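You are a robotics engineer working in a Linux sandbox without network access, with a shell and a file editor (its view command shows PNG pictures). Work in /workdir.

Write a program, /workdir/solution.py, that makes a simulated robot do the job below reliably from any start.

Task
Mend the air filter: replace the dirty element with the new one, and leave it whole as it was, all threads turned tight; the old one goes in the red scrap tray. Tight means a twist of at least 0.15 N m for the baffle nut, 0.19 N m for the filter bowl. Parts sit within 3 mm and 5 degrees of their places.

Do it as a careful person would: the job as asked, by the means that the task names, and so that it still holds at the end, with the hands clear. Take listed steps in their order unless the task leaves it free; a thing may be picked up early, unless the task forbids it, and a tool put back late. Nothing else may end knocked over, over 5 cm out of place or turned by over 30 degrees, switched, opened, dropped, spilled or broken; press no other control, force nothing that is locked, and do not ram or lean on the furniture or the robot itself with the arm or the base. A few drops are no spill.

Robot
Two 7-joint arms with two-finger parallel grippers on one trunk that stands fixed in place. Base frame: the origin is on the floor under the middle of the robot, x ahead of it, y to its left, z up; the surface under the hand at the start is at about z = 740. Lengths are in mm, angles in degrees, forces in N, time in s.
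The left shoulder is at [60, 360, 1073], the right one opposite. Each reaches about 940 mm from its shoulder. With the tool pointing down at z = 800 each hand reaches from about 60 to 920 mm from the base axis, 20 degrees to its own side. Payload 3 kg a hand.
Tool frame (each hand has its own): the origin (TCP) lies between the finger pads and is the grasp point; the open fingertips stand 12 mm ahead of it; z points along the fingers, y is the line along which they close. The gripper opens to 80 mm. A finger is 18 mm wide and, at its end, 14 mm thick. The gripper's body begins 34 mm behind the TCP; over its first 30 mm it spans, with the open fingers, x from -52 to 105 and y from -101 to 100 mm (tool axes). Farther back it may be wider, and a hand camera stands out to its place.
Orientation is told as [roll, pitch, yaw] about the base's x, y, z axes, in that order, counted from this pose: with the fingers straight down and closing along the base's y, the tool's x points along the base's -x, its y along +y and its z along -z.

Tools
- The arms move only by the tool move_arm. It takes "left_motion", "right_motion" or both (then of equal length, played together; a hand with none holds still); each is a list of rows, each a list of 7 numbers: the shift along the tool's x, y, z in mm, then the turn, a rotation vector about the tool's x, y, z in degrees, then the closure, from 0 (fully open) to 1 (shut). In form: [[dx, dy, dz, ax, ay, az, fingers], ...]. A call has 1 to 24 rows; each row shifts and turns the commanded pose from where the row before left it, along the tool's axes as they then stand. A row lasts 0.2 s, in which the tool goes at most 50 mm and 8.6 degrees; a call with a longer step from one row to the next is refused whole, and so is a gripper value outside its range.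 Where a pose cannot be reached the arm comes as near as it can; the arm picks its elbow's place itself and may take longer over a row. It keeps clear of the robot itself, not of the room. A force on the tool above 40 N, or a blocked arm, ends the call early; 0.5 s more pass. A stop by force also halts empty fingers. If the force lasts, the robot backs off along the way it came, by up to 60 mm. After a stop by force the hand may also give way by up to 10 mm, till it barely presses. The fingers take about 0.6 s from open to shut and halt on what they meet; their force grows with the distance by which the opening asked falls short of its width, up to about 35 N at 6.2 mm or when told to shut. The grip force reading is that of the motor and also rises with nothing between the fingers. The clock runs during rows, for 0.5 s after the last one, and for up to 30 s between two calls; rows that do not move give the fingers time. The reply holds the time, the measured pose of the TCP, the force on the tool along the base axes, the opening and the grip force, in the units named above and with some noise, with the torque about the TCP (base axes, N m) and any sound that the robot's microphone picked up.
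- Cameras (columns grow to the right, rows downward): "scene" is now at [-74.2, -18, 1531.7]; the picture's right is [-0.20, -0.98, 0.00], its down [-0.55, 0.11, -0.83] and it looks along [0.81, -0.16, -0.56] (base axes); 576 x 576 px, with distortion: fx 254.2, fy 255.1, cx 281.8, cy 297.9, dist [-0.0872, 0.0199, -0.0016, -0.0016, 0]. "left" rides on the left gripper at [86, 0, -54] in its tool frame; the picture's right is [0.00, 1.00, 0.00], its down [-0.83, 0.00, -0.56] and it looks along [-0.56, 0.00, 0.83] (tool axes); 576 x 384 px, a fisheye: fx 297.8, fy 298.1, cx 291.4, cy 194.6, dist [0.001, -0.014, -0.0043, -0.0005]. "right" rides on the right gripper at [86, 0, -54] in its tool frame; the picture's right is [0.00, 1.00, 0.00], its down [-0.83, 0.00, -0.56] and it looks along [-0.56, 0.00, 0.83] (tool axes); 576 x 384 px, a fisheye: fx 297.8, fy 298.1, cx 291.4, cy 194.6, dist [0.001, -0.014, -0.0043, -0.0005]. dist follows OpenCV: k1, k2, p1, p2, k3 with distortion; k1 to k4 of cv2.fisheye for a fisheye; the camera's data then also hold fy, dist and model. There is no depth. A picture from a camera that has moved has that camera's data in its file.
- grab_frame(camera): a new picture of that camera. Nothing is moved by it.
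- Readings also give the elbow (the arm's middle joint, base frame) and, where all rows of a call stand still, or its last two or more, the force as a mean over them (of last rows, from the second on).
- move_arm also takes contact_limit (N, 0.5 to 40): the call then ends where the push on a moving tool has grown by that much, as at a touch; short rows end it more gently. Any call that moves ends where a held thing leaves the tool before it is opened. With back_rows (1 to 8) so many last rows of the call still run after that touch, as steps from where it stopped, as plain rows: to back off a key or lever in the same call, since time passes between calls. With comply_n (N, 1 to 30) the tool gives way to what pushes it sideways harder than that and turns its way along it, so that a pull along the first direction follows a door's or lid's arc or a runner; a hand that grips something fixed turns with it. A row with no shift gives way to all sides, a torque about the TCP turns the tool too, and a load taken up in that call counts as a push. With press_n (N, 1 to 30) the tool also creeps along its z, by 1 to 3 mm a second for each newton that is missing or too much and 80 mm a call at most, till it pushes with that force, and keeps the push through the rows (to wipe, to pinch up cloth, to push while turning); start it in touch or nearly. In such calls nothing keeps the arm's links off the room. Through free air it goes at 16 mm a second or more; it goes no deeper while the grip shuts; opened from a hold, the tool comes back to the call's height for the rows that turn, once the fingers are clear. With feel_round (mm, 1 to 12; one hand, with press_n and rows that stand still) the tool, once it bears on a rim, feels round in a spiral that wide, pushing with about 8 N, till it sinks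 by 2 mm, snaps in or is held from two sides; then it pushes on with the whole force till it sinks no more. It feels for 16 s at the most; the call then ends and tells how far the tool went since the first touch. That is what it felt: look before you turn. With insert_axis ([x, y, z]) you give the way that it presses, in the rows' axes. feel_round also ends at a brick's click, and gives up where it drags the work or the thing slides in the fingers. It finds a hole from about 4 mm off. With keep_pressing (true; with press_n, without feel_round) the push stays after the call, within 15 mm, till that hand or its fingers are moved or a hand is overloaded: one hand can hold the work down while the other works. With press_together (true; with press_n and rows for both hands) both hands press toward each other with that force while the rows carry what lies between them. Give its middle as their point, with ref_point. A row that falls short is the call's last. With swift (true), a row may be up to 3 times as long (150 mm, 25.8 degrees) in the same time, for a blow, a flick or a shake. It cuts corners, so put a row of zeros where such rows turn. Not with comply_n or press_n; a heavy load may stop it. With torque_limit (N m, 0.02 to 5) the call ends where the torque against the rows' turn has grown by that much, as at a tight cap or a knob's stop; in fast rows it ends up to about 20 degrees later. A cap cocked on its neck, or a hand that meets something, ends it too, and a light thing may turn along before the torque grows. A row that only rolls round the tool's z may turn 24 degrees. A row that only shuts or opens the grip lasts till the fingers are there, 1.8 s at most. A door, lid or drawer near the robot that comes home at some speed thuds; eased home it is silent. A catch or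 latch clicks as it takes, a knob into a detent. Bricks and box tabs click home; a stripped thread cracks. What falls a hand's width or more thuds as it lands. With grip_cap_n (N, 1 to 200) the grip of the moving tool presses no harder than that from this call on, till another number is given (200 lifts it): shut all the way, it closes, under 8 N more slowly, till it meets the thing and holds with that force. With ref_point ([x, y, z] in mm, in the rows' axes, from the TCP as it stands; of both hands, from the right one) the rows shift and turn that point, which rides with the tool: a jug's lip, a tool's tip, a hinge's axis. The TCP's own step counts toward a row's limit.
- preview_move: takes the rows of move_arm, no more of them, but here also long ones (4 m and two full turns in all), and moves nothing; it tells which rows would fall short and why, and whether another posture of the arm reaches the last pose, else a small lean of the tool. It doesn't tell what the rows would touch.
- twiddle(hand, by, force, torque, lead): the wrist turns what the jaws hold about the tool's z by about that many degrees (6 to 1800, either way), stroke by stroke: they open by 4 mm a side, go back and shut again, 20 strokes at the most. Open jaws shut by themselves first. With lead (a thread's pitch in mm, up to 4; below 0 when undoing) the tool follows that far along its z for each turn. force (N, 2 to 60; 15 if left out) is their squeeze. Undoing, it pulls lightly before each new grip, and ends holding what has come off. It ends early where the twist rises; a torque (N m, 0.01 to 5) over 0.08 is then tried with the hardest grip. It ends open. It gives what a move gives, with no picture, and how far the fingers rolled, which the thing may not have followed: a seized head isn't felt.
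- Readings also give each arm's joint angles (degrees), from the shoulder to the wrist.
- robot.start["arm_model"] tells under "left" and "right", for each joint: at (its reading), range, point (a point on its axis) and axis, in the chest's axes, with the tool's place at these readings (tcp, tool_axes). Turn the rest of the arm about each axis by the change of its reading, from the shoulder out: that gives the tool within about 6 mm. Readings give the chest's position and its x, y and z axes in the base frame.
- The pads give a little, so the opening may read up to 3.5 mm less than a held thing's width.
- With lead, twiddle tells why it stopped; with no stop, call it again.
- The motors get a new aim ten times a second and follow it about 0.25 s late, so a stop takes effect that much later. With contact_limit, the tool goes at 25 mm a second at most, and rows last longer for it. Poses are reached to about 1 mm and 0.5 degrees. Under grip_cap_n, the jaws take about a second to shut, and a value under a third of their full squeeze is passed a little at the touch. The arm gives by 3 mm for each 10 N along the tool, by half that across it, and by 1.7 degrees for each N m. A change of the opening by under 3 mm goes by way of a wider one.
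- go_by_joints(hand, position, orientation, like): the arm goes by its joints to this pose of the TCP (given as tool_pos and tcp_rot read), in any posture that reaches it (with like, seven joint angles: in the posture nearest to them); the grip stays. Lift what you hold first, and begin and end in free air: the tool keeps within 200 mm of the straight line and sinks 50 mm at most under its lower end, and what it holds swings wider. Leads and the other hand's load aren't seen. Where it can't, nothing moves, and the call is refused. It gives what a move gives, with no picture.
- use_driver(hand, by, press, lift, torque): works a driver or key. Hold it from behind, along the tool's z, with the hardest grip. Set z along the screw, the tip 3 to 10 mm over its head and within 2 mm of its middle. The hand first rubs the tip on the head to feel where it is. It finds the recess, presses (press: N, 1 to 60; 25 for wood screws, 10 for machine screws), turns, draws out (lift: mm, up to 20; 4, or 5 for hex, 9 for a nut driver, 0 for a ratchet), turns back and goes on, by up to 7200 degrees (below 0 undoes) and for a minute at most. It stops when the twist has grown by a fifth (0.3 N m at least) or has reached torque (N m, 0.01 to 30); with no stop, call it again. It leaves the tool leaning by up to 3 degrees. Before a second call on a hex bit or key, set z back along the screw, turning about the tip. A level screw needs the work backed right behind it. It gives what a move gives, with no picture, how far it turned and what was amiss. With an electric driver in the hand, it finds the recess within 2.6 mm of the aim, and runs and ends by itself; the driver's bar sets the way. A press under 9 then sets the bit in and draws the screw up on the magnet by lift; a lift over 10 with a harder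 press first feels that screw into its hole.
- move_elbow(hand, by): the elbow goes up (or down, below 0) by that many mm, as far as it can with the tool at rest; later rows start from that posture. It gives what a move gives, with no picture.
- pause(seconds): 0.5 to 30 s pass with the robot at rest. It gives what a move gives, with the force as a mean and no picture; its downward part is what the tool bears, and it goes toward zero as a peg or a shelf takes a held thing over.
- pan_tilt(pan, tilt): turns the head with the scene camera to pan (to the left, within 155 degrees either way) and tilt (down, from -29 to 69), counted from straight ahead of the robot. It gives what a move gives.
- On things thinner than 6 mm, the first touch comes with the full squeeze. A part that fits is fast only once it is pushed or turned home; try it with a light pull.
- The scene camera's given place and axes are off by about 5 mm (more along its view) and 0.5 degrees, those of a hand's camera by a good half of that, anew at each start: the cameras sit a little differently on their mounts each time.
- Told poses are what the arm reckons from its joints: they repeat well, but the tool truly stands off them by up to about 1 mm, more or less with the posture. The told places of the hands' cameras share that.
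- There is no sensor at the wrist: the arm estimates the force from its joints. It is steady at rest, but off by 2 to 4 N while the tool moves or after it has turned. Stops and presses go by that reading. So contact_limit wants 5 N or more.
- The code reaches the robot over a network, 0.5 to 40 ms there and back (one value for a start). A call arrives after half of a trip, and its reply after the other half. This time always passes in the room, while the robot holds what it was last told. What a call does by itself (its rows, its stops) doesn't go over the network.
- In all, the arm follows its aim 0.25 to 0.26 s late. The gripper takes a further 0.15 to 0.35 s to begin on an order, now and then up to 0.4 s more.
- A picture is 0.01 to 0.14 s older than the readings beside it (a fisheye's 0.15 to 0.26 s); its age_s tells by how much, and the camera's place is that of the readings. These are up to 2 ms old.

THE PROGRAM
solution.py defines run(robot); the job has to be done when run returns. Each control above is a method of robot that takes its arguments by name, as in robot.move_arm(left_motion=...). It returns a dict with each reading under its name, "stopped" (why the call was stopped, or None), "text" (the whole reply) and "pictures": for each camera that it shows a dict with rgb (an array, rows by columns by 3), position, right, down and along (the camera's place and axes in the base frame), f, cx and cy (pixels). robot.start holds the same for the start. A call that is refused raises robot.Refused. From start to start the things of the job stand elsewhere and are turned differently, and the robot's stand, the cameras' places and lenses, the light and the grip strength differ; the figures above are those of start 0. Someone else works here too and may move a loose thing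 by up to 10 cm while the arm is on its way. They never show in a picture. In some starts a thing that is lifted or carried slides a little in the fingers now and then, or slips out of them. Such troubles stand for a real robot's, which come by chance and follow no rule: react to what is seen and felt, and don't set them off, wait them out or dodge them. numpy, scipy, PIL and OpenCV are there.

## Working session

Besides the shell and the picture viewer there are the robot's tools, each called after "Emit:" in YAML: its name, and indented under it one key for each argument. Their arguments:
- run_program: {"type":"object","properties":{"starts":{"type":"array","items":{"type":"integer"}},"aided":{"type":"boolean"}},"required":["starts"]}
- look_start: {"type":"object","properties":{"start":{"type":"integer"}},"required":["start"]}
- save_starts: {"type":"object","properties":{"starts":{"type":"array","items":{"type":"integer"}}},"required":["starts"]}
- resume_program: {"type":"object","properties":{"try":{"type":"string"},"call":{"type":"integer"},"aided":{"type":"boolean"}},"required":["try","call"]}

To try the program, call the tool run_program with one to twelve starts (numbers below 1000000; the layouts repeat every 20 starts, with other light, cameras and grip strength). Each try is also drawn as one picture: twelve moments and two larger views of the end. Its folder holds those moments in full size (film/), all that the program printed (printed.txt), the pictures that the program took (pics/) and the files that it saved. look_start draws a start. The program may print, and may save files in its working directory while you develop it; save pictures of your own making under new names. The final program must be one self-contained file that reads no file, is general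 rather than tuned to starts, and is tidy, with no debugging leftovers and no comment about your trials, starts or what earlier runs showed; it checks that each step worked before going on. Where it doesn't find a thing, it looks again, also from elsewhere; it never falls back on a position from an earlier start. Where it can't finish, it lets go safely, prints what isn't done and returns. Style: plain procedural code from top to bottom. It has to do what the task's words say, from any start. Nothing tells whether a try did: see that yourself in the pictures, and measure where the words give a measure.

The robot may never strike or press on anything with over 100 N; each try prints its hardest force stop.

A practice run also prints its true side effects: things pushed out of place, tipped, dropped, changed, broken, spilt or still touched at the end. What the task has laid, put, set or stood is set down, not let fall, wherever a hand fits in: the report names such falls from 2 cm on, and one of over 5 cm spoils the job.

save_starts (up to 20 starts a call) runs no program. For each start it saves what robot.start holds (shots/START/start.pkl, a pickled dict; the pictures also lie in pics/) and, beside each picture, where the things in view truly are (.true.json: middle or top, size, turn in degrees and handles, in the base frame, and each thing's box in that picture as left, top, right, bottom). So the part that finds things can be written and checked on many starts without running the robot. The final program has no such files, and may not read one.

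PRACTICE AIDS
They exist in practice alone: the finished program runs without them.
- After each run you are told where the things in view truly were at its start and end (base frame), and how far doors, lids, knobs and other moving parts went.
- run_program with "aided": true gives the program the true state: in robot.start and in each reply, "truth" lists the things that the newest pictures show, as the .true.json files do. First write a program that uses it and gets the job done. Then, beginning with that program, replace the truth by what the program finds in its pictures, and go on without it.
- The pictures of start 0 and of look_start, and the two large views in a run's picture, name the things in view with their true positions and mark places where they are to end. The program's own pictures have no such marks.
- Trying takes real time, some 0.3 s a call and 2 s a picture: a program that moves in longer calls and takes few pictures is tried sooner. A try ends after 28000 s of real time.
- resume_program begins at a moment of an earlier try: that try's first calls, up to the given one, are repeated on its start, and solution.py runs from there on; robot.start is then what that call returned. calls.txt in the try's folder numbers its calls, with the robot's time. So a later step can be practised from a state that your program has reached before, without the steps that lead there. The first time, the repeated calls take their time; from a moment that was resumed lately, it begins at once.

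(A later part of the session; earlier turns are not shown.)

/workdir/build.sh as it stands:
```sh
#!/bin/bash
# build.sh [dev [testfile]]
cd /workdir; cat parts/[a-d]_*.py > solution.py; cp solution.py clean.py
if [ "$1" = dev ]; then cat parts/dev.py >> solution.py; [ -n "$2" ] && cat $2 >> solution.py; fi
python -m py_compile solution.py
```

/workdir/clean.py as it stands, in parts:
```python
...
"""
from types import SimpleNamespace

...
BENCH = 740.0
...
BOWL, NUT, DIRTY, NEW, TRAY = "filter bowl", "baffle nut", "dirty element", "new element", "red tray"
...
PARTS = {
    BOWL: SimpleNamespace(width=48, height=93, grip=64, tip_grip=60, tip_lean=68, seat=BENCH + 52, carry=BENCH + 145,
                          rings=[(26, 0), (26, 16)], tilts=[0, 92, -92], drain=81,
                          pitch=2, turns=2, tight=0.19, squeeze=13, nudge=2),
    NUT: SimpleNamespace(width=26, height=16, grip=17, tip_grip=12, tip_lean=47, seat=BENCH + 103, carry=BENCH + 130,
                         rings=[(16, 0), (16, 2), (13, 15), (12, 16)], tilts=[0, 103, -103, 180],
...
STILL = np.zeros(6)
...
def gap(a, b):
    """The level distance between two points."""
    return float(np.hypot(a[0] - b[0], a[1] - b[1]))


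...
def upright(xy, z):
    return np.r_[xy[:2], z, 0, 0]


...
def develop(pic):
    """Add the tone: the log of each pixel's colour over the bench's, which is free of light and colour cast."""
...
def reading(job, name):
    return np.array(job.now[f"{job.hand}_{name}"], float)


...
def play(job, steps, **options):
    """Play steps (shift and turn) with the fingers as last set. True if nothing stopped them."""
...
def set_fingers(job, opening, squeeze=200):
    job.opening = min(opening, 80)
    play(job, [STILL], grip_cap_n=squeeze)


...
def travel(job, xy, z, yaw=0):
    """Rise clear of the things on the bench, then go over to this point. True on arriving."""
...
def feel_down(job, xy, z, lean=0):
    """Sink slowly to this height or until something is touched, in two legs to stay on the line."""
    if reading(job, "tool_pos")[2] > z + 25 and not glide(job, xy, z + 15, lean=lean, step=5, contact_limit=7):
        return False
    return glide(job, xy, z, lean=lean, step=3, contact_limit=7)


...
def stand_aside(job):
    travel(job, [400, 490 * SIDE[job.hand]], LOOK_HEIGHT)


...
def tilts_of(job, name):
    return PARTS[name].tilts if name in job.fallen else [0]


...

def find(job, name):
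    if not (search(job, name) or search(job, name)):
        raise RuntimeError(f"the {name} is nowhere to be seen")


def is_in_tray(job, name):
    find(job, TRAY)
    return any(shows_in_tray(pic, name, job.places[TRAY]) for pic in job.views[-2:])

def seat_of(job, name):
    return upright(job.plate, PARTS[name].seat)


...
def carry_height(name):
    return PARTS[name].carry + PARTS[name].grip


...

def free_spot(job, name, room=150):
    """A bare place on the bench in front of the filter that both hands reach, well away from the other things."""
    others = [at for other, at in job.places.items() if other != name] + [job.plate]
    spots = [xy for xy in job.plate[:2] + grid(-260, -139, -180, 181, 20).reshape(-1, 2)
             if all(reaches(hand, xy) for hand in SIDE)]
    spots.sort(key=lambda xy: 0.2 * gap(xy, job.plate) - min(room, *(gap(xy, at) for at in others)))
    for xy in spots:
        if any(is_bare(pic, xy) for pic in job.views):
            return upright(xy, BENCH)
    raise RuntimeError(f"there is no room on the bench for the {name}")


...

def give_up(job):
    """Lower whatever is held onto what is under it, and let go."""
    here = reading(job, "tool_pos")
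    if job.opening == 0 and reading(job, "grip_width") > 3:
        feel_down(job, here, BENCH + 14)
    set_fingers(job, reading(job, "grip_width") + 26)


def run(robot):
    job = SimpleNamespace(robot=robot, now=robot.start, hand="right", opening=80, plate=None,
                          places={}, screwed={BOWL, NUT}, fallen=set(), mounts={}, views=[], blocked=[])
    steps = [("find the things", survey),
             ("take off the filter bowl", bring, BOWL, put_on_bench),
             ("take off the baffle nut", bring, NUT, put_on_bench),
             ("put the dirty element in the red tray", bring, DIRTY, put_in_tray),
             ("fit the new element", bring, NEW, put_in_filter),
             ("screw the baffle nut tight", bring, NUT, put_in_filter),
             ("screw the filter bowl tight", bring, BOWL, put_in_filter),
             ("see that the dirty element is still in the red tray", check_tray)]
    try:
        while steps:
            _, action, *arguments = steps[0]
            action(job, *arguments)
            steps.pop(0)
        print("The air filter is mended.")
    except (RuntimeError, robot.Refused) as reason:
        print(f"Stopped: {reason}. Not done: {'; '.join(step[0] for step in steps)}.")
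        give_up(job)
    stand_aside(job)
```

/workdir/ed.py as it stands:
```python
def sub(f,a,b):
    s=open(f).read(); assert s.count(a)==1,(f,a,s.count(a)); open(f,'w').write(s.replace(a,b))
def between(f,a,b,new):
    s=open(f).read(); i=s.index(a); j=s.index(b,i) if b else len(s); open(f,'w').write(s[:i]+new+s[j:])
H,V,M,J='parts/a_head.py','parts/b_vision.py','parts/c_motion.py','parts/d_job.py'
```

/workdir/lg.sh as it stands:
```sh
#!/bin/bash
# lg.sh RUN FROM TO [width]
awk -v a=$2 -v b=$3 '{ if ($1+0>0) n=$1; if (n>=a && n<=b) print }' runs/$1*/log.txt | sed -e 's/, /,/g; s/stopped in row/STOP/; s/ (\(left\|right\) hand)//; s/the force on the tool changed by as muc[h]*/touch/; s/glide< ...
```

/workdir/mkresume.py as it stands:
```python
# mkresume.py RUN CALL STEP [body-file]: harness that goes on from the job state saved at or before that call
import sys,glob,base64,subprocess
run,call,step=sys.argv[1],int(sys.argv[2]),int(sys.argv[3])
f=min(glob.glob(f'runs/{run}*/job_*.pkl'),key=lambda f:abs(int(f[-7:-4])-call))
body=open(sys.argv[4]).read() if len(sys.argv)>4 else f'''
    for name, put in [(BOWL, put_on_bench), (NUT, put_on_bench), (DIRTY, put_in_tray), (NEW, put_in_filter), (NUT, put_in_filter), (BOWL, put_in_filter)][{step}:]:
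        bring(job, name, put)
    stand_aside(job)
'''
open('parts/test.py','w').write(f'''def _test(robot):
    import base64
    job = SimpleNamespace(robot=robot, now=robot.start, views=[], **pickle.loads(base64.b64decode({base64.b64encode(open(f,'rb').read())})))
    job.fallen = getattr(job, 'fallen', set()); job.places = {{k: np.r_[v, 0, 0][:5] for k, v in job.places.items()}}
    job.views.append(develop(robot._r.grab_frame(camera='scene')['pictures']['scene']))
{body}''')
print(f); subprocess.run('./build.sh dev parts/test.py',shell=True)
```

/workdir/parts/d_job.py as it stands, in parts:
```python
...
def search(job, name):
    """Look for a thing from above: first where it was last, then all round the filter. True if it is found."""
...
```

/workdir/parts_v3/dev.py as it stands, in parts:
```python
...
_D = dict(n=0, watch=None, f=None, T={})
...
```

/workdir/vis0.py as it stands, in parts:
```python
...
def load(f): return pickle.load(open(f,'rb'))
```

```bash
cd /workdir && ./lg.sh 039_start74 128 215 175
```

```text
128 193.6 r feel_down<close_on [653.8,-90.8,835.5] [0.0,-0.2,0.1] F [-0.1,-0.8,1.5] Tz -0.02 w 56.2 j7 28.0 ('dir',653,-90,825,-90,0) (653,-90,-90) 
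129 195.3 r fing<close_on<gif [653.8,-90.9,835.4] [0.0,-0.2,0.1] F [0.4,0.2,1.1] Tz -0.03 w 25.7 j7 28.0 ('dir',653,-91,825,-90,0) (653,-90,-90) 
130 196.8 r lift [653.4,-90.1,897.8] [-0.3,0.3,0.1] F [0.8,0.5,-0.4] Tz 0.01 w 25.7 j7 27.5 ('dir',652,-90,887,-90,1) (653,-90,-90) 
131 199.4 r travel<put_in_tray [618.2,-265.3,897.3] [-0.2,-0.1,-0.1] F [-0.3,-0.9,0.5] Tz -0.12 w 0.0 j7 11.2 ('dir',619,-210,753,-39,90) (653,-90,-90) ['heard: thud','STOP 11
132 200.7 r fing<let_go [618.2,-264.2,897.0] [-0.1,-0.1,-0.1] F [0.1,0.4,-0.4] Tz -0.17 w 51.9 j7 11.2 ('dir',619,-210,753,-39,90) (653,-90,-90) 
133 201.5 r let_go [617.8,-264.6,915.6] [-0.1,-0.1,-0.1] F [-0.7,-1.0,0.4] Tz -0.19 w 51.9 j7 11.0 ('dir',619,-210,753,-39,90) (653,-90,-90) 
134 202.6 r travel<lfa [589.1,-270.2,1029.1] [0.1,-0.1,-0.1] F [1.8,-0.3,0.7] Tz -0.06 w 51.9 j7 9.7 ('dir',619,-210,753,-39,90) (653,-90,-90) 
136 pic look<lfa<search<find<is_in_tray [653.9 -90.4   0.3] [ 617.8 -264.6  740.     0.     0. ]
137 204.7 r travel<lfa [587.6,-360.2,1030.4] [0.3,0.0,0.1] F [-0.7,0.9,-0.1] Tz -0.12 w 51.9 j7 -0.3 ('dir',619,-210,753,-39,90) (653,-90,-90) 
139 pic look<lfa<search<find<is_in_tray [653.9 -90.4   0.3] [ 617.8 -264.6  740.     0.     0. ]
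140 207.9 r travel<lfa [597.2,-221.6,1029.7] [0.1,0.0,0.0] F [-1.7,-0.2,-0.3] Tz -0.04 w 51.9 j7 14.6 ('dir',619,-210,753,-39,90) (653,-90,-90) 
142 pic look<lfa<search [653.9 -90.4   0.3] [ 617.8 -264.6  740.     0.     0. ]
143 210.9 r travel<lfa [598.6,-307.8,1029.6] [0.0,0.0,0.1] F [-0.3,-0.7,-1.2] Tz -0.07 w 51.9 j7 5.4 ('dir',619,-210,753,-39,90) (653,-90,-90) 
145 pic look<lfa<search [653.9 -90.4   0.3] [ 617.8 -264.6  740.     0.     0. ]
146 214.7 r travel<gob [619.5,-210.3,915.7] [-0.1,0.2,52.5] F [2.0,-1.7,1.9] Tz -0.08 w 55.8 j7 -34.5 ('dir',619,-210,753,-39,90) (653,-90,-90) 
148 pic look<gob [653.9 -90.4   0.3] [ 619.4 -209.5  740.    90.    52.4]
149 216.9 r gob [619.5,-208.9,821.1] [0.2,-0.1,52.5] F [-1.3,-1.4,1.8] Tz -0.05 w 55.8 j7 -33.0 ('dir',619,-210,753,-39,90) (653,-90,-90) 
151 pic look<gob [653.9 -90.4   0.3] [ 619.4 -209.5  740.    90.    52.4]
152 218.7 r gob [620.1,-210.5,810.5] [0.0,-0.2,51.6] F [-0.3,-1.6,0.0] Tz -0.02 w 55.8 j7 -32.0 ('dir',619,-210,753,-39,90) (653,-90,-90) 
153 221.2 r feel_down<gob [620.0,-209.9,775.8] [0.0,0.3,51.6] F [-0.4,0.7,2.0] Tz -0.03 w 55.8 j7 -30.9 ('dir',619,-210,753,-39,90) (653,-90,-90) ['STOP 9: touch']
154 222.5 r fing<let_go [618.8,-209.9,776.5] [-0.2,0.1,51.5] F [-0.3,1.0,1.8] Tz -0.08 w 51.9 j7 -30.8 ('dir',619,-210,753,-39,90) (653,-90,-90) 
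155 224.2 r let_go [618.9,-209.5,914.8] [0.0,0.1,51.6] F [-0.8,-0.9,1.2] Tz 0.0 w 51.9 j7 -33.6 ('dir',619,-210,753,-39,90) (653,-90,-90) 
156 226.1 r travel<lfa [599.9,-165.0,1030.2] [0.2,0.0,-0.1] F [-1.2,0.9,-0.5] Tz -0.02 w 51.9 j7 20.5 ('dir',619,-210,753,-39,90) (653,-90,-90) 
158 pic look<lfa<search<find [653.9 -90.4   0.3] [ 619.9 -209.9  740.    90.    51.6]
159 228.3 r travel<lfa [599.9,-254.5,1030.3] [-0.3,-0.2,0.2] F [1.0,0.7,-0.8] Tz -0.19 w 51.9 j7 11.3 ('dir',619,-210,753,-39,90) (653,-90,-90) 
161 pic look<lfa<search<find [653.9 -90.4   0.3] [ 619.9 -209.9  740.    90.    51.6]
162 233.5 r roll_to<travel<gob [600.2,-254.0,1031.1] [0.2,0.2,-128.2] F [-0.5,-0.2,2.4] Tz -0.1 w 55.8 j7 -186.1 ('dir',619,-210,753,-39,90) (653,-90,-90) 
163 234.8 r travel<gob [619.5,-210.6,914.2] [-0.1,-0.2,-128.8] F [0.0,1.4,0.8] Tz 0.07 w 55.8 j7 -179.2 ('dir',619,-210,753,-39,90) (653,-90,-90) 
165 pic look<gob [653.9 -90.4   0.3] [ 619.7 -209.8  740.    90.    51.5]
166 237.0 r gob [619.3,-209.7,820.4] [0.0,-0.2,-128.7] F [-0.1,1.0,3.4] Tz -0.03 w 55.8 j7 -175.7 ('dir',619,-210,753,-39,90) (653,-90,-90) 
168 pic look<gob [653.9 -90.4   0.3] [ 619.7 -209.8  740.    90.    51.5]
169 238.9 r gob [619.2,-209.8,811.4] [0.0,-0.2,-129.8] F [-0.8,2.0,2.3] Tz -0.05 w 55.8 j7 -174.4 ('dir',619,-210,753,-39,90) (653,-90,-90) 
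170 241.2 r feel_down<gob [620.3,-210.2,771.2] [-0.6,0.0,-129.8] F [0.4,-3.6,3.1] Tz -0.07 w 55.8 j7 -173.8 ('dir',619,-210,753,-39,90) (653,-90,-90) 
   MOVED filter bowl [512.0,-149.0,786.0] [509.0,-148.0,786.0]
171 242.9 r feel_down<gob [618.8,-210.8,753.2] [0.3,0.3,-129.8] F [1.8,2.9,0.1] Tz 0.0 w 55.8 j7 -172.2 ('dir',619,-210,753,-39,90) (653,-90,-90) 
172 244.2 r fing<gob [618.7,-210.6,753.2] [0.5,-0.2,-129.8] F [2.8,1.9,-0.8] Tz 0.01 w 25.0 j7 -172.1 ('dir',619,-209,753,-40,90) (653,-90,-90) 
173 246.8 r lift [618.0,-210.9,898.8] [0.1,0.2,-129.8] F [0.7,1.2,-1.6] Tz -0.04 w 25.0 j7 -177.4 ('dir',617,-210,899,-40,90) (653,-90,-90) 
174 249.9 r travel<set_down [394.0,-90.5,897.9] [-0.2,0.2,-179.8] F [5.5,0.4,1.5] Tz 0.14 w 25.0 j7 -103.4 ('dir',394,-91,897,-90,90) (653,-90,-90) 
175 251.0 r set_down<stand_up [393.3,-90.2,800.3] [-0.1,0.0,-179.7] F [2.4,-0.5,1.6] Tz 0.07 w 25.0 j7 -94.2 ('dir',394,-91,800,-90,90) (653,-90,-90) 
176 253.1 r feel_down<set_down [394.6,-90.4,764.3] [-0.1,-0.1,179.9] F [1.2,2.2,-1.3] Tz 0.13 w 25.0 j7 -90.0 ('dir',395,-91,764,-90,90) (653,-90,-90) 
177 254.8 r feel_down<set_down [394.9,-90.5,753.4] [-0.1,-0.1,179.9] F [-0.9,-0.1,0.1] Tz -0.09 w 25.0 j7 -88.9 ('dir',395,-91,753,-90,90) (653,-90,-90) ['STOP 6: touch']
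178 255.9 r fing<let_go<set_down [395.0,-90.4,753.4] [0.4,-0.2,179.9] F [-1.7,-0.5,-0.5] Tz -0.15 w 51.9 j7 -89.1 ('dir',395,-92,753,-90,90) (653,-90,-90) 
179 258.6 r let_go<set_down [393.8,-89.8,915.0] [0.0,0.0,-180.0] F [-0.9,-1.5,-2.0] Tz -0.2 w 51.9 j7 -105.2 ('dir',395,-92,753,-90,90) (653,-90,-90) 
180 260.8 r roll_to<travel<stand_up [394.8,-89.7,914.4] [0.1,-0.3,-0.4] F [-1.5,2.5,0.1] Tz -0.12 w 51.9 j7 49.8 ('dir',395,-92,753,-90,90) (653,-90,-90) 
181 261.5 r travel<stand_up [380.7,-91.3,915.5] [0.2,0.1,0.5] F [0.2,1.0,-1.2] Tz -0.09 w 51.9 j7 51.6 ('dir',395,-92,753,-90,90) (653,-90,-90) 
182 262.6 r stand_up [380.5,-90.1,820.5] [-0.2,-20.0,0.5] F [-2.1,1.9,2.7] Tz -0.18 w 51.9 j7 62.1 ('dir',395,-92,753,-90,90) (653,-90,-90) 
183 265.1 r feel_down<stand_up [380.2,-89.4,769.5] [-0.2,-20.1,0.5] F [-0.2,-2.6,-1.5] Tz 0.03 w 51.9 j7 65.6 ('dir',395,-92,753,-90,90) (653,-90,-90) 
184 266.6 r feel_down<stand_up [380.8,-90.8,756.6] [-0.2,-20.0,0.5] F [0.7,2.1,-1.1] Tz -0.06 w 51.9 j7 66.4 ('dir',395,-92,753,-90,90) (653,-90,-90) 
185 268.3 r fing<stand_up [381.1,-91.3,756.3] [0.2,-19.9,0.3] F [1.0,3.2,-0.5] Tz -0.11 w 25.0 j7 66.4 ('dir',396,-93,754,-90,90) (653,-90,-90) 
186 270.4 r stand_up [380.7,-90.1,801.3] [-0.1,0.2,0.5] F [1.3,0.9,-3.5] Tz -0.09 w 25.0 j7 20.2 ('dir',393,-91,793,-110,70) (653,-90,-90) 
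187 272.7 r roll_to<stand_up [380.7,-89.8,801.2] [0.0,-0.2,154.7] F [2.1,-2.2,1.2] Tz 0.06 w 25.0 j7 -125.9 ('dir',367,-85,793,45,70) (653,-90,-90) 
188 274.7 r stand_up [380.3,-91.1,800.8] [-0.4,55.4,154.4] F [1.2,-0.8,-0.9] Tz -0.23 w 25.0 j7 -72.3 ('dir',379,-92,786,19,15) (653,-90,-90) 
189 276.7 r feel_down<stand_up [380.9,-91.1,775.8] [-0.2,54.9,154.6] F [-1.6,1.2,1.6] Tz 0.02 w 25.0 j7 -70.2 ('dir',379,-92,761,19,15) (653,-90,-90) ['STOP 7: touch']
190 278.0 r fing<stand_up [381.1,-90.3,775.8] [0.4,55.0,155.1] F [-1.6,-0.2,1.1] Tz 0.14 w 79.6 j7 -70.3 ('dir',372,-86,758,18,0) (653,-90,-90) 
191 280.5 r stand_up [380.8,-90.8,914.8] [-0.3,54.5,154.7] F [-0.9,0.1,-1.2] Tz 0.06 w 79.6 j7 -83.4 ('dir',372,-86,758,18,0) (653,-90,-90) 
192 282.4 r stand_up [379.6,-89.7,1030.3] [0.0,0.5,155.2] F [-1.5,0.9,-0.7] Tz 0.18 w 79.6 j7 -128.4 ('dir',372,-86,758,18,0) (653,-90,-90) 
193 284.3 r roll_to<straighten_arm<stand_up [380.5,-89.9,1029.3] [-0.2,-0.5,-0.9] F [0.1,0.7,-3.8] Tz 0.41 w 79.6 j7 9.5 ('dir',372,-86,758,18,0) (653,-90,-90) 
194 286.3 r straighten_arm<stand_up [381.0,-89.1,1029.1] [0.3,-0.1,-0.2] F [-1.1,1.7,-1.5] Tz 0.22 w 79.6 j7 32.9 ('dir',372,-86,758,18,0) (653,-90,-90) 
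195 287.4 r fing<let_go [380.7,-89.4,1029.3] [0.0,0.0,-0.2] F [-0.3,1.3,1.0] Tz 0.23 w 51.9 j7 33.1 ('dir',372,-86,758,18,0) (653,-90,-90) 
196 289.0 r let_go [379.7,-89.8,914.9] [0.0,0.0,-0.1] F [0.0,2.2,0.2] Tz 0.32 w 51.9 j7 36.8 ('dir',372,-86,758,18,0) (653,-90,-90) 
197 291.1 r travel<lfa [586.7,-270.1,1030.1] [0.1,0.2,0.1] F [-2.4,2.5,-0.6] Tz 0.19 w 51.9 j7 9.5 ('dir',372,-86,758,18,0) (653,-90,-90) 
199 pic look<lfa<search<find<is_in_tray [653.9 -90.4   0.3] [379.7 -89.8 740.    0.    0. ]
200 293.2 r travel<lfa [586.2,-360.2,1030.1] [0.2,0.1,0.0] F [-1.8,2.1,-1.1] Tz 0.19 w 51.9 j7 -0.3 ('dir',372,-86,758,18,0) (653,-90,-90) 
202 pic look<lfa<search<find<is_in_tray [653.9 -90.4   0.3] [379.7 -89.8 740.    0.    0. ]
203 296.8 r travel<lfa [360.0,-45.4,1029.5] [-0.1,-0.1,0.0] F [-1.0,2.3,-2.0] Tz 0.33 w 51.9 j7 38.2 ('dir',372,-86,758,18,0) (653,-90,-90) 
205 pic look<lfa<search [653.9 -90.4   0.3] [379.7 -89.8 740.    0.    0. ]
206 299.0 r travel<lfa [359.6,-134.8,1030.8] [0.1,-0.5,0.1] F [-0.5,2.9,-1.2] Tz 0.19 w 51.9 j7 27.4 ('dir',372,-86,758,18,0) (653,-90,-90) 
208 pic look<lfa<search [653.9 -90.4   0.3] [379.7 -89.8 740.    0.    0. ]
209 301.6 r travel<gob [372.6,-85.5,914.5] [0.0,0.0,0.1] F [-0.4,1.9,-1.2] Tz 0.18 w 55.8 j7 37.0 ('dir',372,-86,758,18,0) (653,-90,-90) 
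211 pic look<gob [653.9 -90.4   0.3] [372.8 -85.5 740.    0.  -17.5]
212 303.8 r gob [372.6,-85.8,821.4] [-0.1,0.1,0.1] F [-1.3,1.8,-1.0] Tz 0.13 w 55.8 j7 51.6 ('dir',372,-86,758,18,0) (653,-90,-90) 
214 pic look<gob [653.9 -90.4   0.3] [372.8 -85.5 740.    0.  -17.5]
215 305.7 r gob [372.7,-85.2,811.0] [-0.1,0.1,0.0] F [0.9,0.8,-1.7] Tz 0.22 w 55.8 j7 53.7 ('dir',372,-86,758,18,0) (653,-90,-90) 
```

```bash
cd /workdir && ./lg.sh 039_start49 171 182 200; python - <<'EOF'
import glob,re,collections
c=collections.Counter()
for d in sorted(glob.glob('runs/029*')+glob.glob('runs/032*')+glob.glob('runs/039*')):
    L=open(d+'/log.txt').read().split('\n')
    for i,l in enumerate(L):
        if 'set_fingers<let_go<set_down' in l:
            p=L[i-1] if 'MOVED' not in L[i-1] else L[i-2]
            a=re.search(r"\('(...)', \d+, -?\d+, (\d+), -?\d+, (\d+)",p); b=re.search(r"\('(...)', \d+, -?\d+, (\d+), -?\d+, (\d+)",l)
            if a and b: c[(a[1],int(a[2])-int(b[2]),'stopped' in p,int(b[3]))]+=1
print(c)
EOF
```

```text
171 243.1 l fing<gob [724.2,193.7,767.6] [0.1,-0.1,-50.1] F [-1.3,0.5,-0.6] Tz -0.19 w 25.4 j7 -27.2 ('new',726,193,758,107,0) (603,-90,-90) 
172 245.4 l lift [723.2,194.0,898.8] [0.1,-0.1,-50.1] F [-1.3,-0.4,-0.3] Tz -0.07 w 25.4 j7 -29.2 ('new',725,193,889,107,0) (603,-90,-90) 
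173 249.1 l travel<hover [603.3,-90.0,897.7] [0.2,0.2,-0.2] F [0.2,-1.3,-0.8] Tz 0.07 w 25.4 j7 44.0 ('new',606,-90,888,157,0) (603,-90,-90) 
175 pic look<hover<pif [602.  -90.1   0.4] [723.9 193.4 740.    0.    5.1]
176 252.0 l feel_down<seek_seat [602.7,-90.3,878.6] [0.2,0.2,0.2] F [-0.4,0.6,-0.3] Tz -0.06 w 25.4 j7 44.5 ('new',606,-90,869,157,0) (603,-90,-90) ['STOP 6: touch']
177 254.7 l seek_seat<pif [602.4,-90.9,866.7] [0.0,0.2,0.2] F [-0.5,0.7,0.2] Tz 0.09 w 25.4 j7 44.6 ('new',605,-90,857,157,0) (603,-90,-90) ['the left tool went since the first touch: [-0.4,-0.2,-11.3
178 255.7 l feel_down<seek_seat [602.4,-90.8,866.7] [0.0,0.2,0.2] F [0.3,0.0,0.0] Tz -0.03 w 25.4 j7 44.5 ('new',605,-90,857,157,0) (603,-90,-90) ['STOP 2: touch']
179 261.8 l seek_seat<pif [600.9,-89.9,834.7] [0.0,-0.1,0.3] F [-0.8,0.5,1.0] Tz -0.1 w 25.4 j7 45.0 ('new',604,-89,825,157,0) (603,-90,-90) ['the left tool went since the first touch: [-1.5,0.7,-31.9
180 262.8 l feel_down<seek_seat [600.9,-89.9,834.7] [0.0,-0.1,0.3] F [0.3,-0.2,-0.1] Tz -0.05 w 25.4 j7 45.0 ('new',604,-89,825,157,0) (603,-90,-90) ['STOP 3: touch']
181 263.9 l fing<let_go<pif [600.9,-89.9,834.7] [0.0,-0.1,0.2] F [0.4,-0.5,-0.4] Tz -0.03 w 52.4 j7 45.0 ('new',604,-90,825,157,0) (603,-90,-90) 
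182 265.3 l let_go<pif [600.4,-89.1,915.1] [0.0,-0.1,0.2] F [-0.4,0.1,0.1] Tz -0.09 w 52.4 j7 44.2 ('new',604,-90,825,157,0) (603,-90,-90) 
Counter({('fil', 1, True, 0): 31, ('baf', 0, True, 0): 31, ('dir', 0, True, 0): 30, ('new', 0, True, 90): 1, ('dir', 0, True, 90): 1})
```

```bash
cd /workdir && cat > /tmp/e.py <<'EOF'
from ed import *
sub(J,'''    return PARTS[name].tilts if name in job.fallen else [0]''','''    return PARTS[name].tilts if name in job.fallen and name != TRAY else [0]''')
sub(J,'''def find(job, name):
    if not (search(job, name) or search(job, name)):
        raise RuntimeError(f"the {name} is nowhere to be seen")
''','''def find(job, name):
    """Look for a thing, and if need be look again in case it has toppled."""
    for _ in range(2):
        if search(job, name):
            return
        job.fallen.add(name)
    raise RuntimeError(f"the {name} is nowhere to be seen")
''')
sub(J,'''def free_spot(job, name, room=150):
    """A bare place on the bench in front of the filter that both hands reach, well away from the other things."""
    others = [at for other, at in job.places.items() if other != name] + [job.plate]
''','''def free_spot(job, name, room=165):
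    """A bare place in front of the filter that both hands reach, away from the other things and their ways to it."""
    others = [at[:2] + share * (job.plate[:2] - at[:2])
              for other, at in job.places.items() if other != name for share in (0, 0.5, 1)]
''')
between(J,'def give_up(job):','def run(robot)','''def give_up(job):
    """Lower whatever is held, onto the bare bench if it is being carried and there is room, and let go."""
    if job.opening == 0 and reading(job, "grip_width") > 3:
        z = reading(job, "tool_pos")[2]
        with suppress(RuntimeError):
            if z > carry_height(NUT) - 5:
                travel(job, free_spot(job, None), z)
        feel_down(job, reading(job, "tool_pos"), BENCH + 14)
    set_fingers(job, reading(job, "grip_width") + 26)


''')
sub(H,'from types import','from contextlib import suppress\nfrom types import')
EOF
PYTHONPATH=. python /tmp/e.py && ./build.sh dev && ls shots | head -50 | tr '\n' ' ' && ls shots/0 shots/0/pics && python - <<'EOF'
import pickle,json,glob,numpy as np
from types import SimpleNamespace
import clean as S
for k in range(20):
    try: st=pickle.load(open(f'shots/{k}/start.pkl','rb'))
    except Exception as e: print(k,e); continue
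    T={}
    for f in glob.glob(f'shots/{k}/**/*.true.json',recursive=True):
        t=json.load(open(f)); t=t.get('things',t) if isinstance(t,dict) else t
        for x in t:
            if 'centre' in x: T[x['name']]=np.array(x['centre'])
    plate=np.r_[T['filter head'][:2],0]
    job=SimpleNamespace(plate=plate,views=[S.develop(p) for p in st['pictures'].values()],places={})
    for n in (S.BOWL,S.NUT,S.DIRTY): job.places[n]=S.seat_of(job,n)
    job.places[S.NEW]=S.upright(T['new element'],740); job.places[S.TRAY]=S.upright(T['red scrap tray'],740)
    out=[]
    for n in (S.BOWL,S.NUT):
        job.places[n]=S.free_spot(job,n); out.append((job.places[n][:2]-plate[:2]).astype(int).tolist())
    s=S.free_spot(job,S.DIRTY,250)
    print(k,plate[:2],'new',(T['new element'][:2]-plate[:2]).astype(int),out,'standup',(s[:2]-plate[:2]).astype(int),int(min(S.gap(s,a) for a in job.places.values())))
EOF
```

```text
0 1 10 11 12 13 14 15 16 17 18 19 2 3 4 5 6 7 8 9 shots/0:
pics
start.pkl

shots/0/pics:
000_left.json
000_left.png
000_left.true.json
000_right.json
000_right.png
000_right.true.json
000_scene.json
000_scene.png
000_scene.true.json
0 [653. -40.] new [-30 178] [[-160, -40], [-200, 120]] standup [-260 -160] 156
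1 [653.  60.] new [-53 349] [[-160, -40], [-200, 120]] standup [-260 -180] 172
2 [603.  10.] new [ 43 311] [[-160, -40], [-140, 140]] standup [-260 -180] 172
3 [603. 110.] new [-181  173] [[-160, -60], [-260, -180]] standup [-260   40] 141
4 [603. -40.] new [-166  126] [[-160, -100], [-260, 20]] standup [-260 -160] 116
5 [653.  60.] new [ 18 120] [[-160, 40], [-200, -120]] standup [-260  140] 141
6 [603.  60.] new [-86  97] [[-180, -60], [-260, 100]] standup [-260 -180] 144
7 [603.  60.] new [-197  196] [[-160, -60], [-260, 60]] standup [-260 -180] 156
8 [703.  10.] new [ -4 118] [[-160, -40], [-180, 140]] standup [-260 -180] 172
9 [603. -90.] new [123 283] [[-160, -40], [-140, 140]] standup [-260   60] 141
10 [603. -40.] new [-155  156] [[-180, -60], [-260, 60]] standup [-260 -160] 128
11 [753.  60.] new [-66 111] [[-180, -20], [-240, 140]] standup [-260 -180] 178
12 [753. 110.] new [-115   84] [[-180, -80], [-260, 60]] standup [-260 -180] 128
13 [703.  10.] new [-213  157] [[-180, -80], [-260, 20]] standup [-260 -180] 128
14 [653. -90.] new [ -3 140] [[-180, 0], [-180, 180]] standup [-260 -120] 144
15 [603. -90.] new [-80 116] [[-160, -60], [-240, 80]] standup [-180  180] 116
16 [753. -90.] new [-95 135] [[-180, -40], [-260, 120]] standup [-260 -120] 113
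17 [653.  10.] new [ 13 247] [[-160, -40], [-160, 140]] standup [-260 -180] 172
18 [653. -90.] new [-19 280] [[-160, -40], [-180, 140]] standup [-260   40] 128
19 [703. -90.] new [-116  245] [[-160, -40], [-220, 120]] standup [-260 -120] 128
```

```bash
cd /workdir && cat > spots.py <<'EOF'
import pickle,json,glob,numpy as np,sys
from types import SimpleNamespace
import clean as S
jobs=[]
for k in range(20):
    st=pickle.load(open(f'shots/{k}/start.pkl','rb'))
    T={}
    for f in glob.glob(f'shots/{k}/**/*.true.json',recursive=True):
        t=json.load(open(f)); t=t.get('things',t) if isinstance(t,dict) else t
        for x in t:
            if 'centre' in x: T[x['name']]=np.array(x['centre'])
    jobs.append((T,[S.develop(p) for p in st['pictures'].values()]))
for room in (140,150,158,165):
  rows=[]
  for T,views in jobs:
    plate=np.r_[T['filter head'][:2],0]
    job=SimpleNamespace(plate=plate,views=views,places={})
    for n in (S.BOWL,S.NUT,S.DIRTY): job.places[n]=S.seat_of(job,n)
    job.places[S.NEW]=S.upright(T['new element'],740); job.places[S.TRAY]=S.upright(T['red scrap tray'],740)
    for n in (S.BOWL,S.NUT): job.places[n]=S.free_spot(job,n,room)
    s=S.free_spot(job,S.DIRTY,250); P=job.places
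    way=min(S.gap(P[S.BOWL],P[n][:2]+t*(plate[:2]-P[n][:2])) for n in (S.NEW,S.TRAY) for t in np.linspace(0,1,11))
    rows.append([way,S.gap(s,P[S.BOWL]),S.gap(s,P[S.NEW]),S.gap(s,P[S.NUT]),S.gap(P[S.BOWL],P[S.NUT]),P[S.NUT][0]])
  rows=np.array(rows); print(room,rows.min(0).round(),rows.mean(0).round())
EOF
python spots.py
```

```text
140 [127. 144. 150. 160. 140. 343.] [137. 178. 334. 265. 142. 462.]
150 [133. 128. 145. 144. 144. 343.] [146. 157. 333. 249. 158. 448.]
158 [145. 128. 119. 117. 141. 343.] [157. 166. 320. 270. 158. 442.]
165 [152. 113. 119. 117. 128. 343.] [162. 150. 359. 247. 167. 438.]
```

```bash
cd /workdir && sed -i 's/room=165/room=160/' parts/d_job.py && ./build.sh && sed -i 's/(140,150,158,165)/(155,160)/' spots.py && python spots.py && cat > body.txt <<'EOF'
    job.opening = 0; play(job, [STILL])
    give_up(job); stand_aside(job)
    print(_D['T'][BOWL])
EOF
python mkresume.py 032_start20 232 5 body.txt
```

```text
155 [141. 128. 155. 180. 141. 343.] [155. 162. 340. 273. 158. 444.]
160 [151. 113. 119. 117. 128. 343.] [159. 163. 331. 268. 158. 442.]
runs/032_start20/job_233.pkl
```

Emit:
resume_program:
  try: "032_start20"
  call: 232
  aided: true

```text
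start 20: the program ran to its end; ended at 375 s after 8 calls; force stops 0; side effects: none; picture: runs/040_start20/film.png
truly, at the start (base frame, mm): new element middle [623.0, 138.0, 758.0], turned -90.0 degrees; baffle nut middle [653.0, -40.0, 851.0], turned -90.0 degrees; filter bowl middle [653.0, -40.0, 839.0], turned -90.0 degrees; dirty element middle [653.0, -40.0, 825.0], turned -90.0 degrees; red scrap tray top [626.0, -281.0, 745.0], turned -70.0 degrees; red scrap tray middle [626.0, -281.0, 752.0], turned -70.0 degrees; filter head middle [653.0, -40.0, 795.0], turned -90.0 degrees; white spares tray middle [632.0, 248.0, 747.0], turned -87.0 degrees; orange t-shirt middle [652.0, 491.0, 780.0], its own corners (two of the hem, then the upper outer ends) [[696.0, 432.0, 745.0], [648.0, 468.0, 745.0], [659.0, 590.0, 745.0], [735.0, 452.0, 745.0]], the middle of its top edge [645.0, 516.0, 801.0], 17% lying open; blue t-shirt middle [652.0, -569.0, 780.0], its own corners (two of the hem, then the upper outer ends) [[696.0, -628.0, 745.0], [648.0, -592.0, 745.0], [659.0, -470.0, 745.0], [735.0, -608.0, 745.0]], the middle of its top edge [645.0, -544.0, 801.0], 17% lying open
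truly, at the end (base frame, mm): new element middle [652.0, -40.0, 825.0], turned -90.0 degrees; baffle nut middle [651.0, -39.0, 851.0], turned -126.0 degrees; filter bowl middle [511.0, 79.0, 786.0], turned 95.0 degrees; dirty element middle [624.0, -281.0, 763.0], turned -89.0 degrees; red scrap tray top [626.0, -281.0, 745.0], turned -70.0 degrees; orange t-shirt middle [652.0, 491.0, 780.0], its own corners (two of the hem, then the upper outer ends) [[696.0, 432.0, 745.0], [648.0, 468.0, 745.0], [659.0, 590.0, 745.0], [735.0, 452.0, 745.0]], the middle of its top edge [645.0, 516.0, 801.0], 17% lying open; blue t-shirt middle [652.0, -569.0, 780.0], its own corners (two of the hem, then the upper outer ends) [[696.0, -628.0, 745.0], [648.0, -592.0, 745.0], [659.0, -470.0, 745.0], [735.0, -608.0, 745.0]], the middle of its top edge [645.0, -544.0, 801.0], 17% lying open; shirt basket middle [650.0, 495.0, 765.0], turned -90.0 degrees; shirt basket middle [650.0, -565.0, 765.0], turned -90.0 degrees; red scrap tray middle [626.0, -281.0, 752.0], turned -70.0 degrees; white spares tray middle [632.0, 248.0, 747.0], turned -87.0 degrees
{'name': 'filter bowl', 'centre': [511.0, 79.0, 786.0], 'size': [52.0, 52.0, 93.0], 'yaw': 95.0, 'tilt': 0, 'foot_top_z': [740.0, 833.0]}
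```

```bash
cd /workdir && sed -i 's/room=160/room=155/' parts/d_job.py && ./build.sh && wc -l solution.py && awk 'length>120{print FILENAME": "FNR": "length}' solution.py; python -m pyflakes solution.py 2>&1 | head; python - <<'EOF'
import re
s=open('/workdir/solution.py').read()
for n in re.findall(r'^def (\w+)',s,re.M)+re.findall(r'^([A-Z_]+) =',s,re.M):
    if len(re.findall(r'\b'+n+r'\b',s))<2: print('unused',n)
print([w for w in ('truth','open(','pickle','start 0','trial') if w in s])
EOF
```

```text
923 solution.py
python3.13: No module named pyflakes
[]
```

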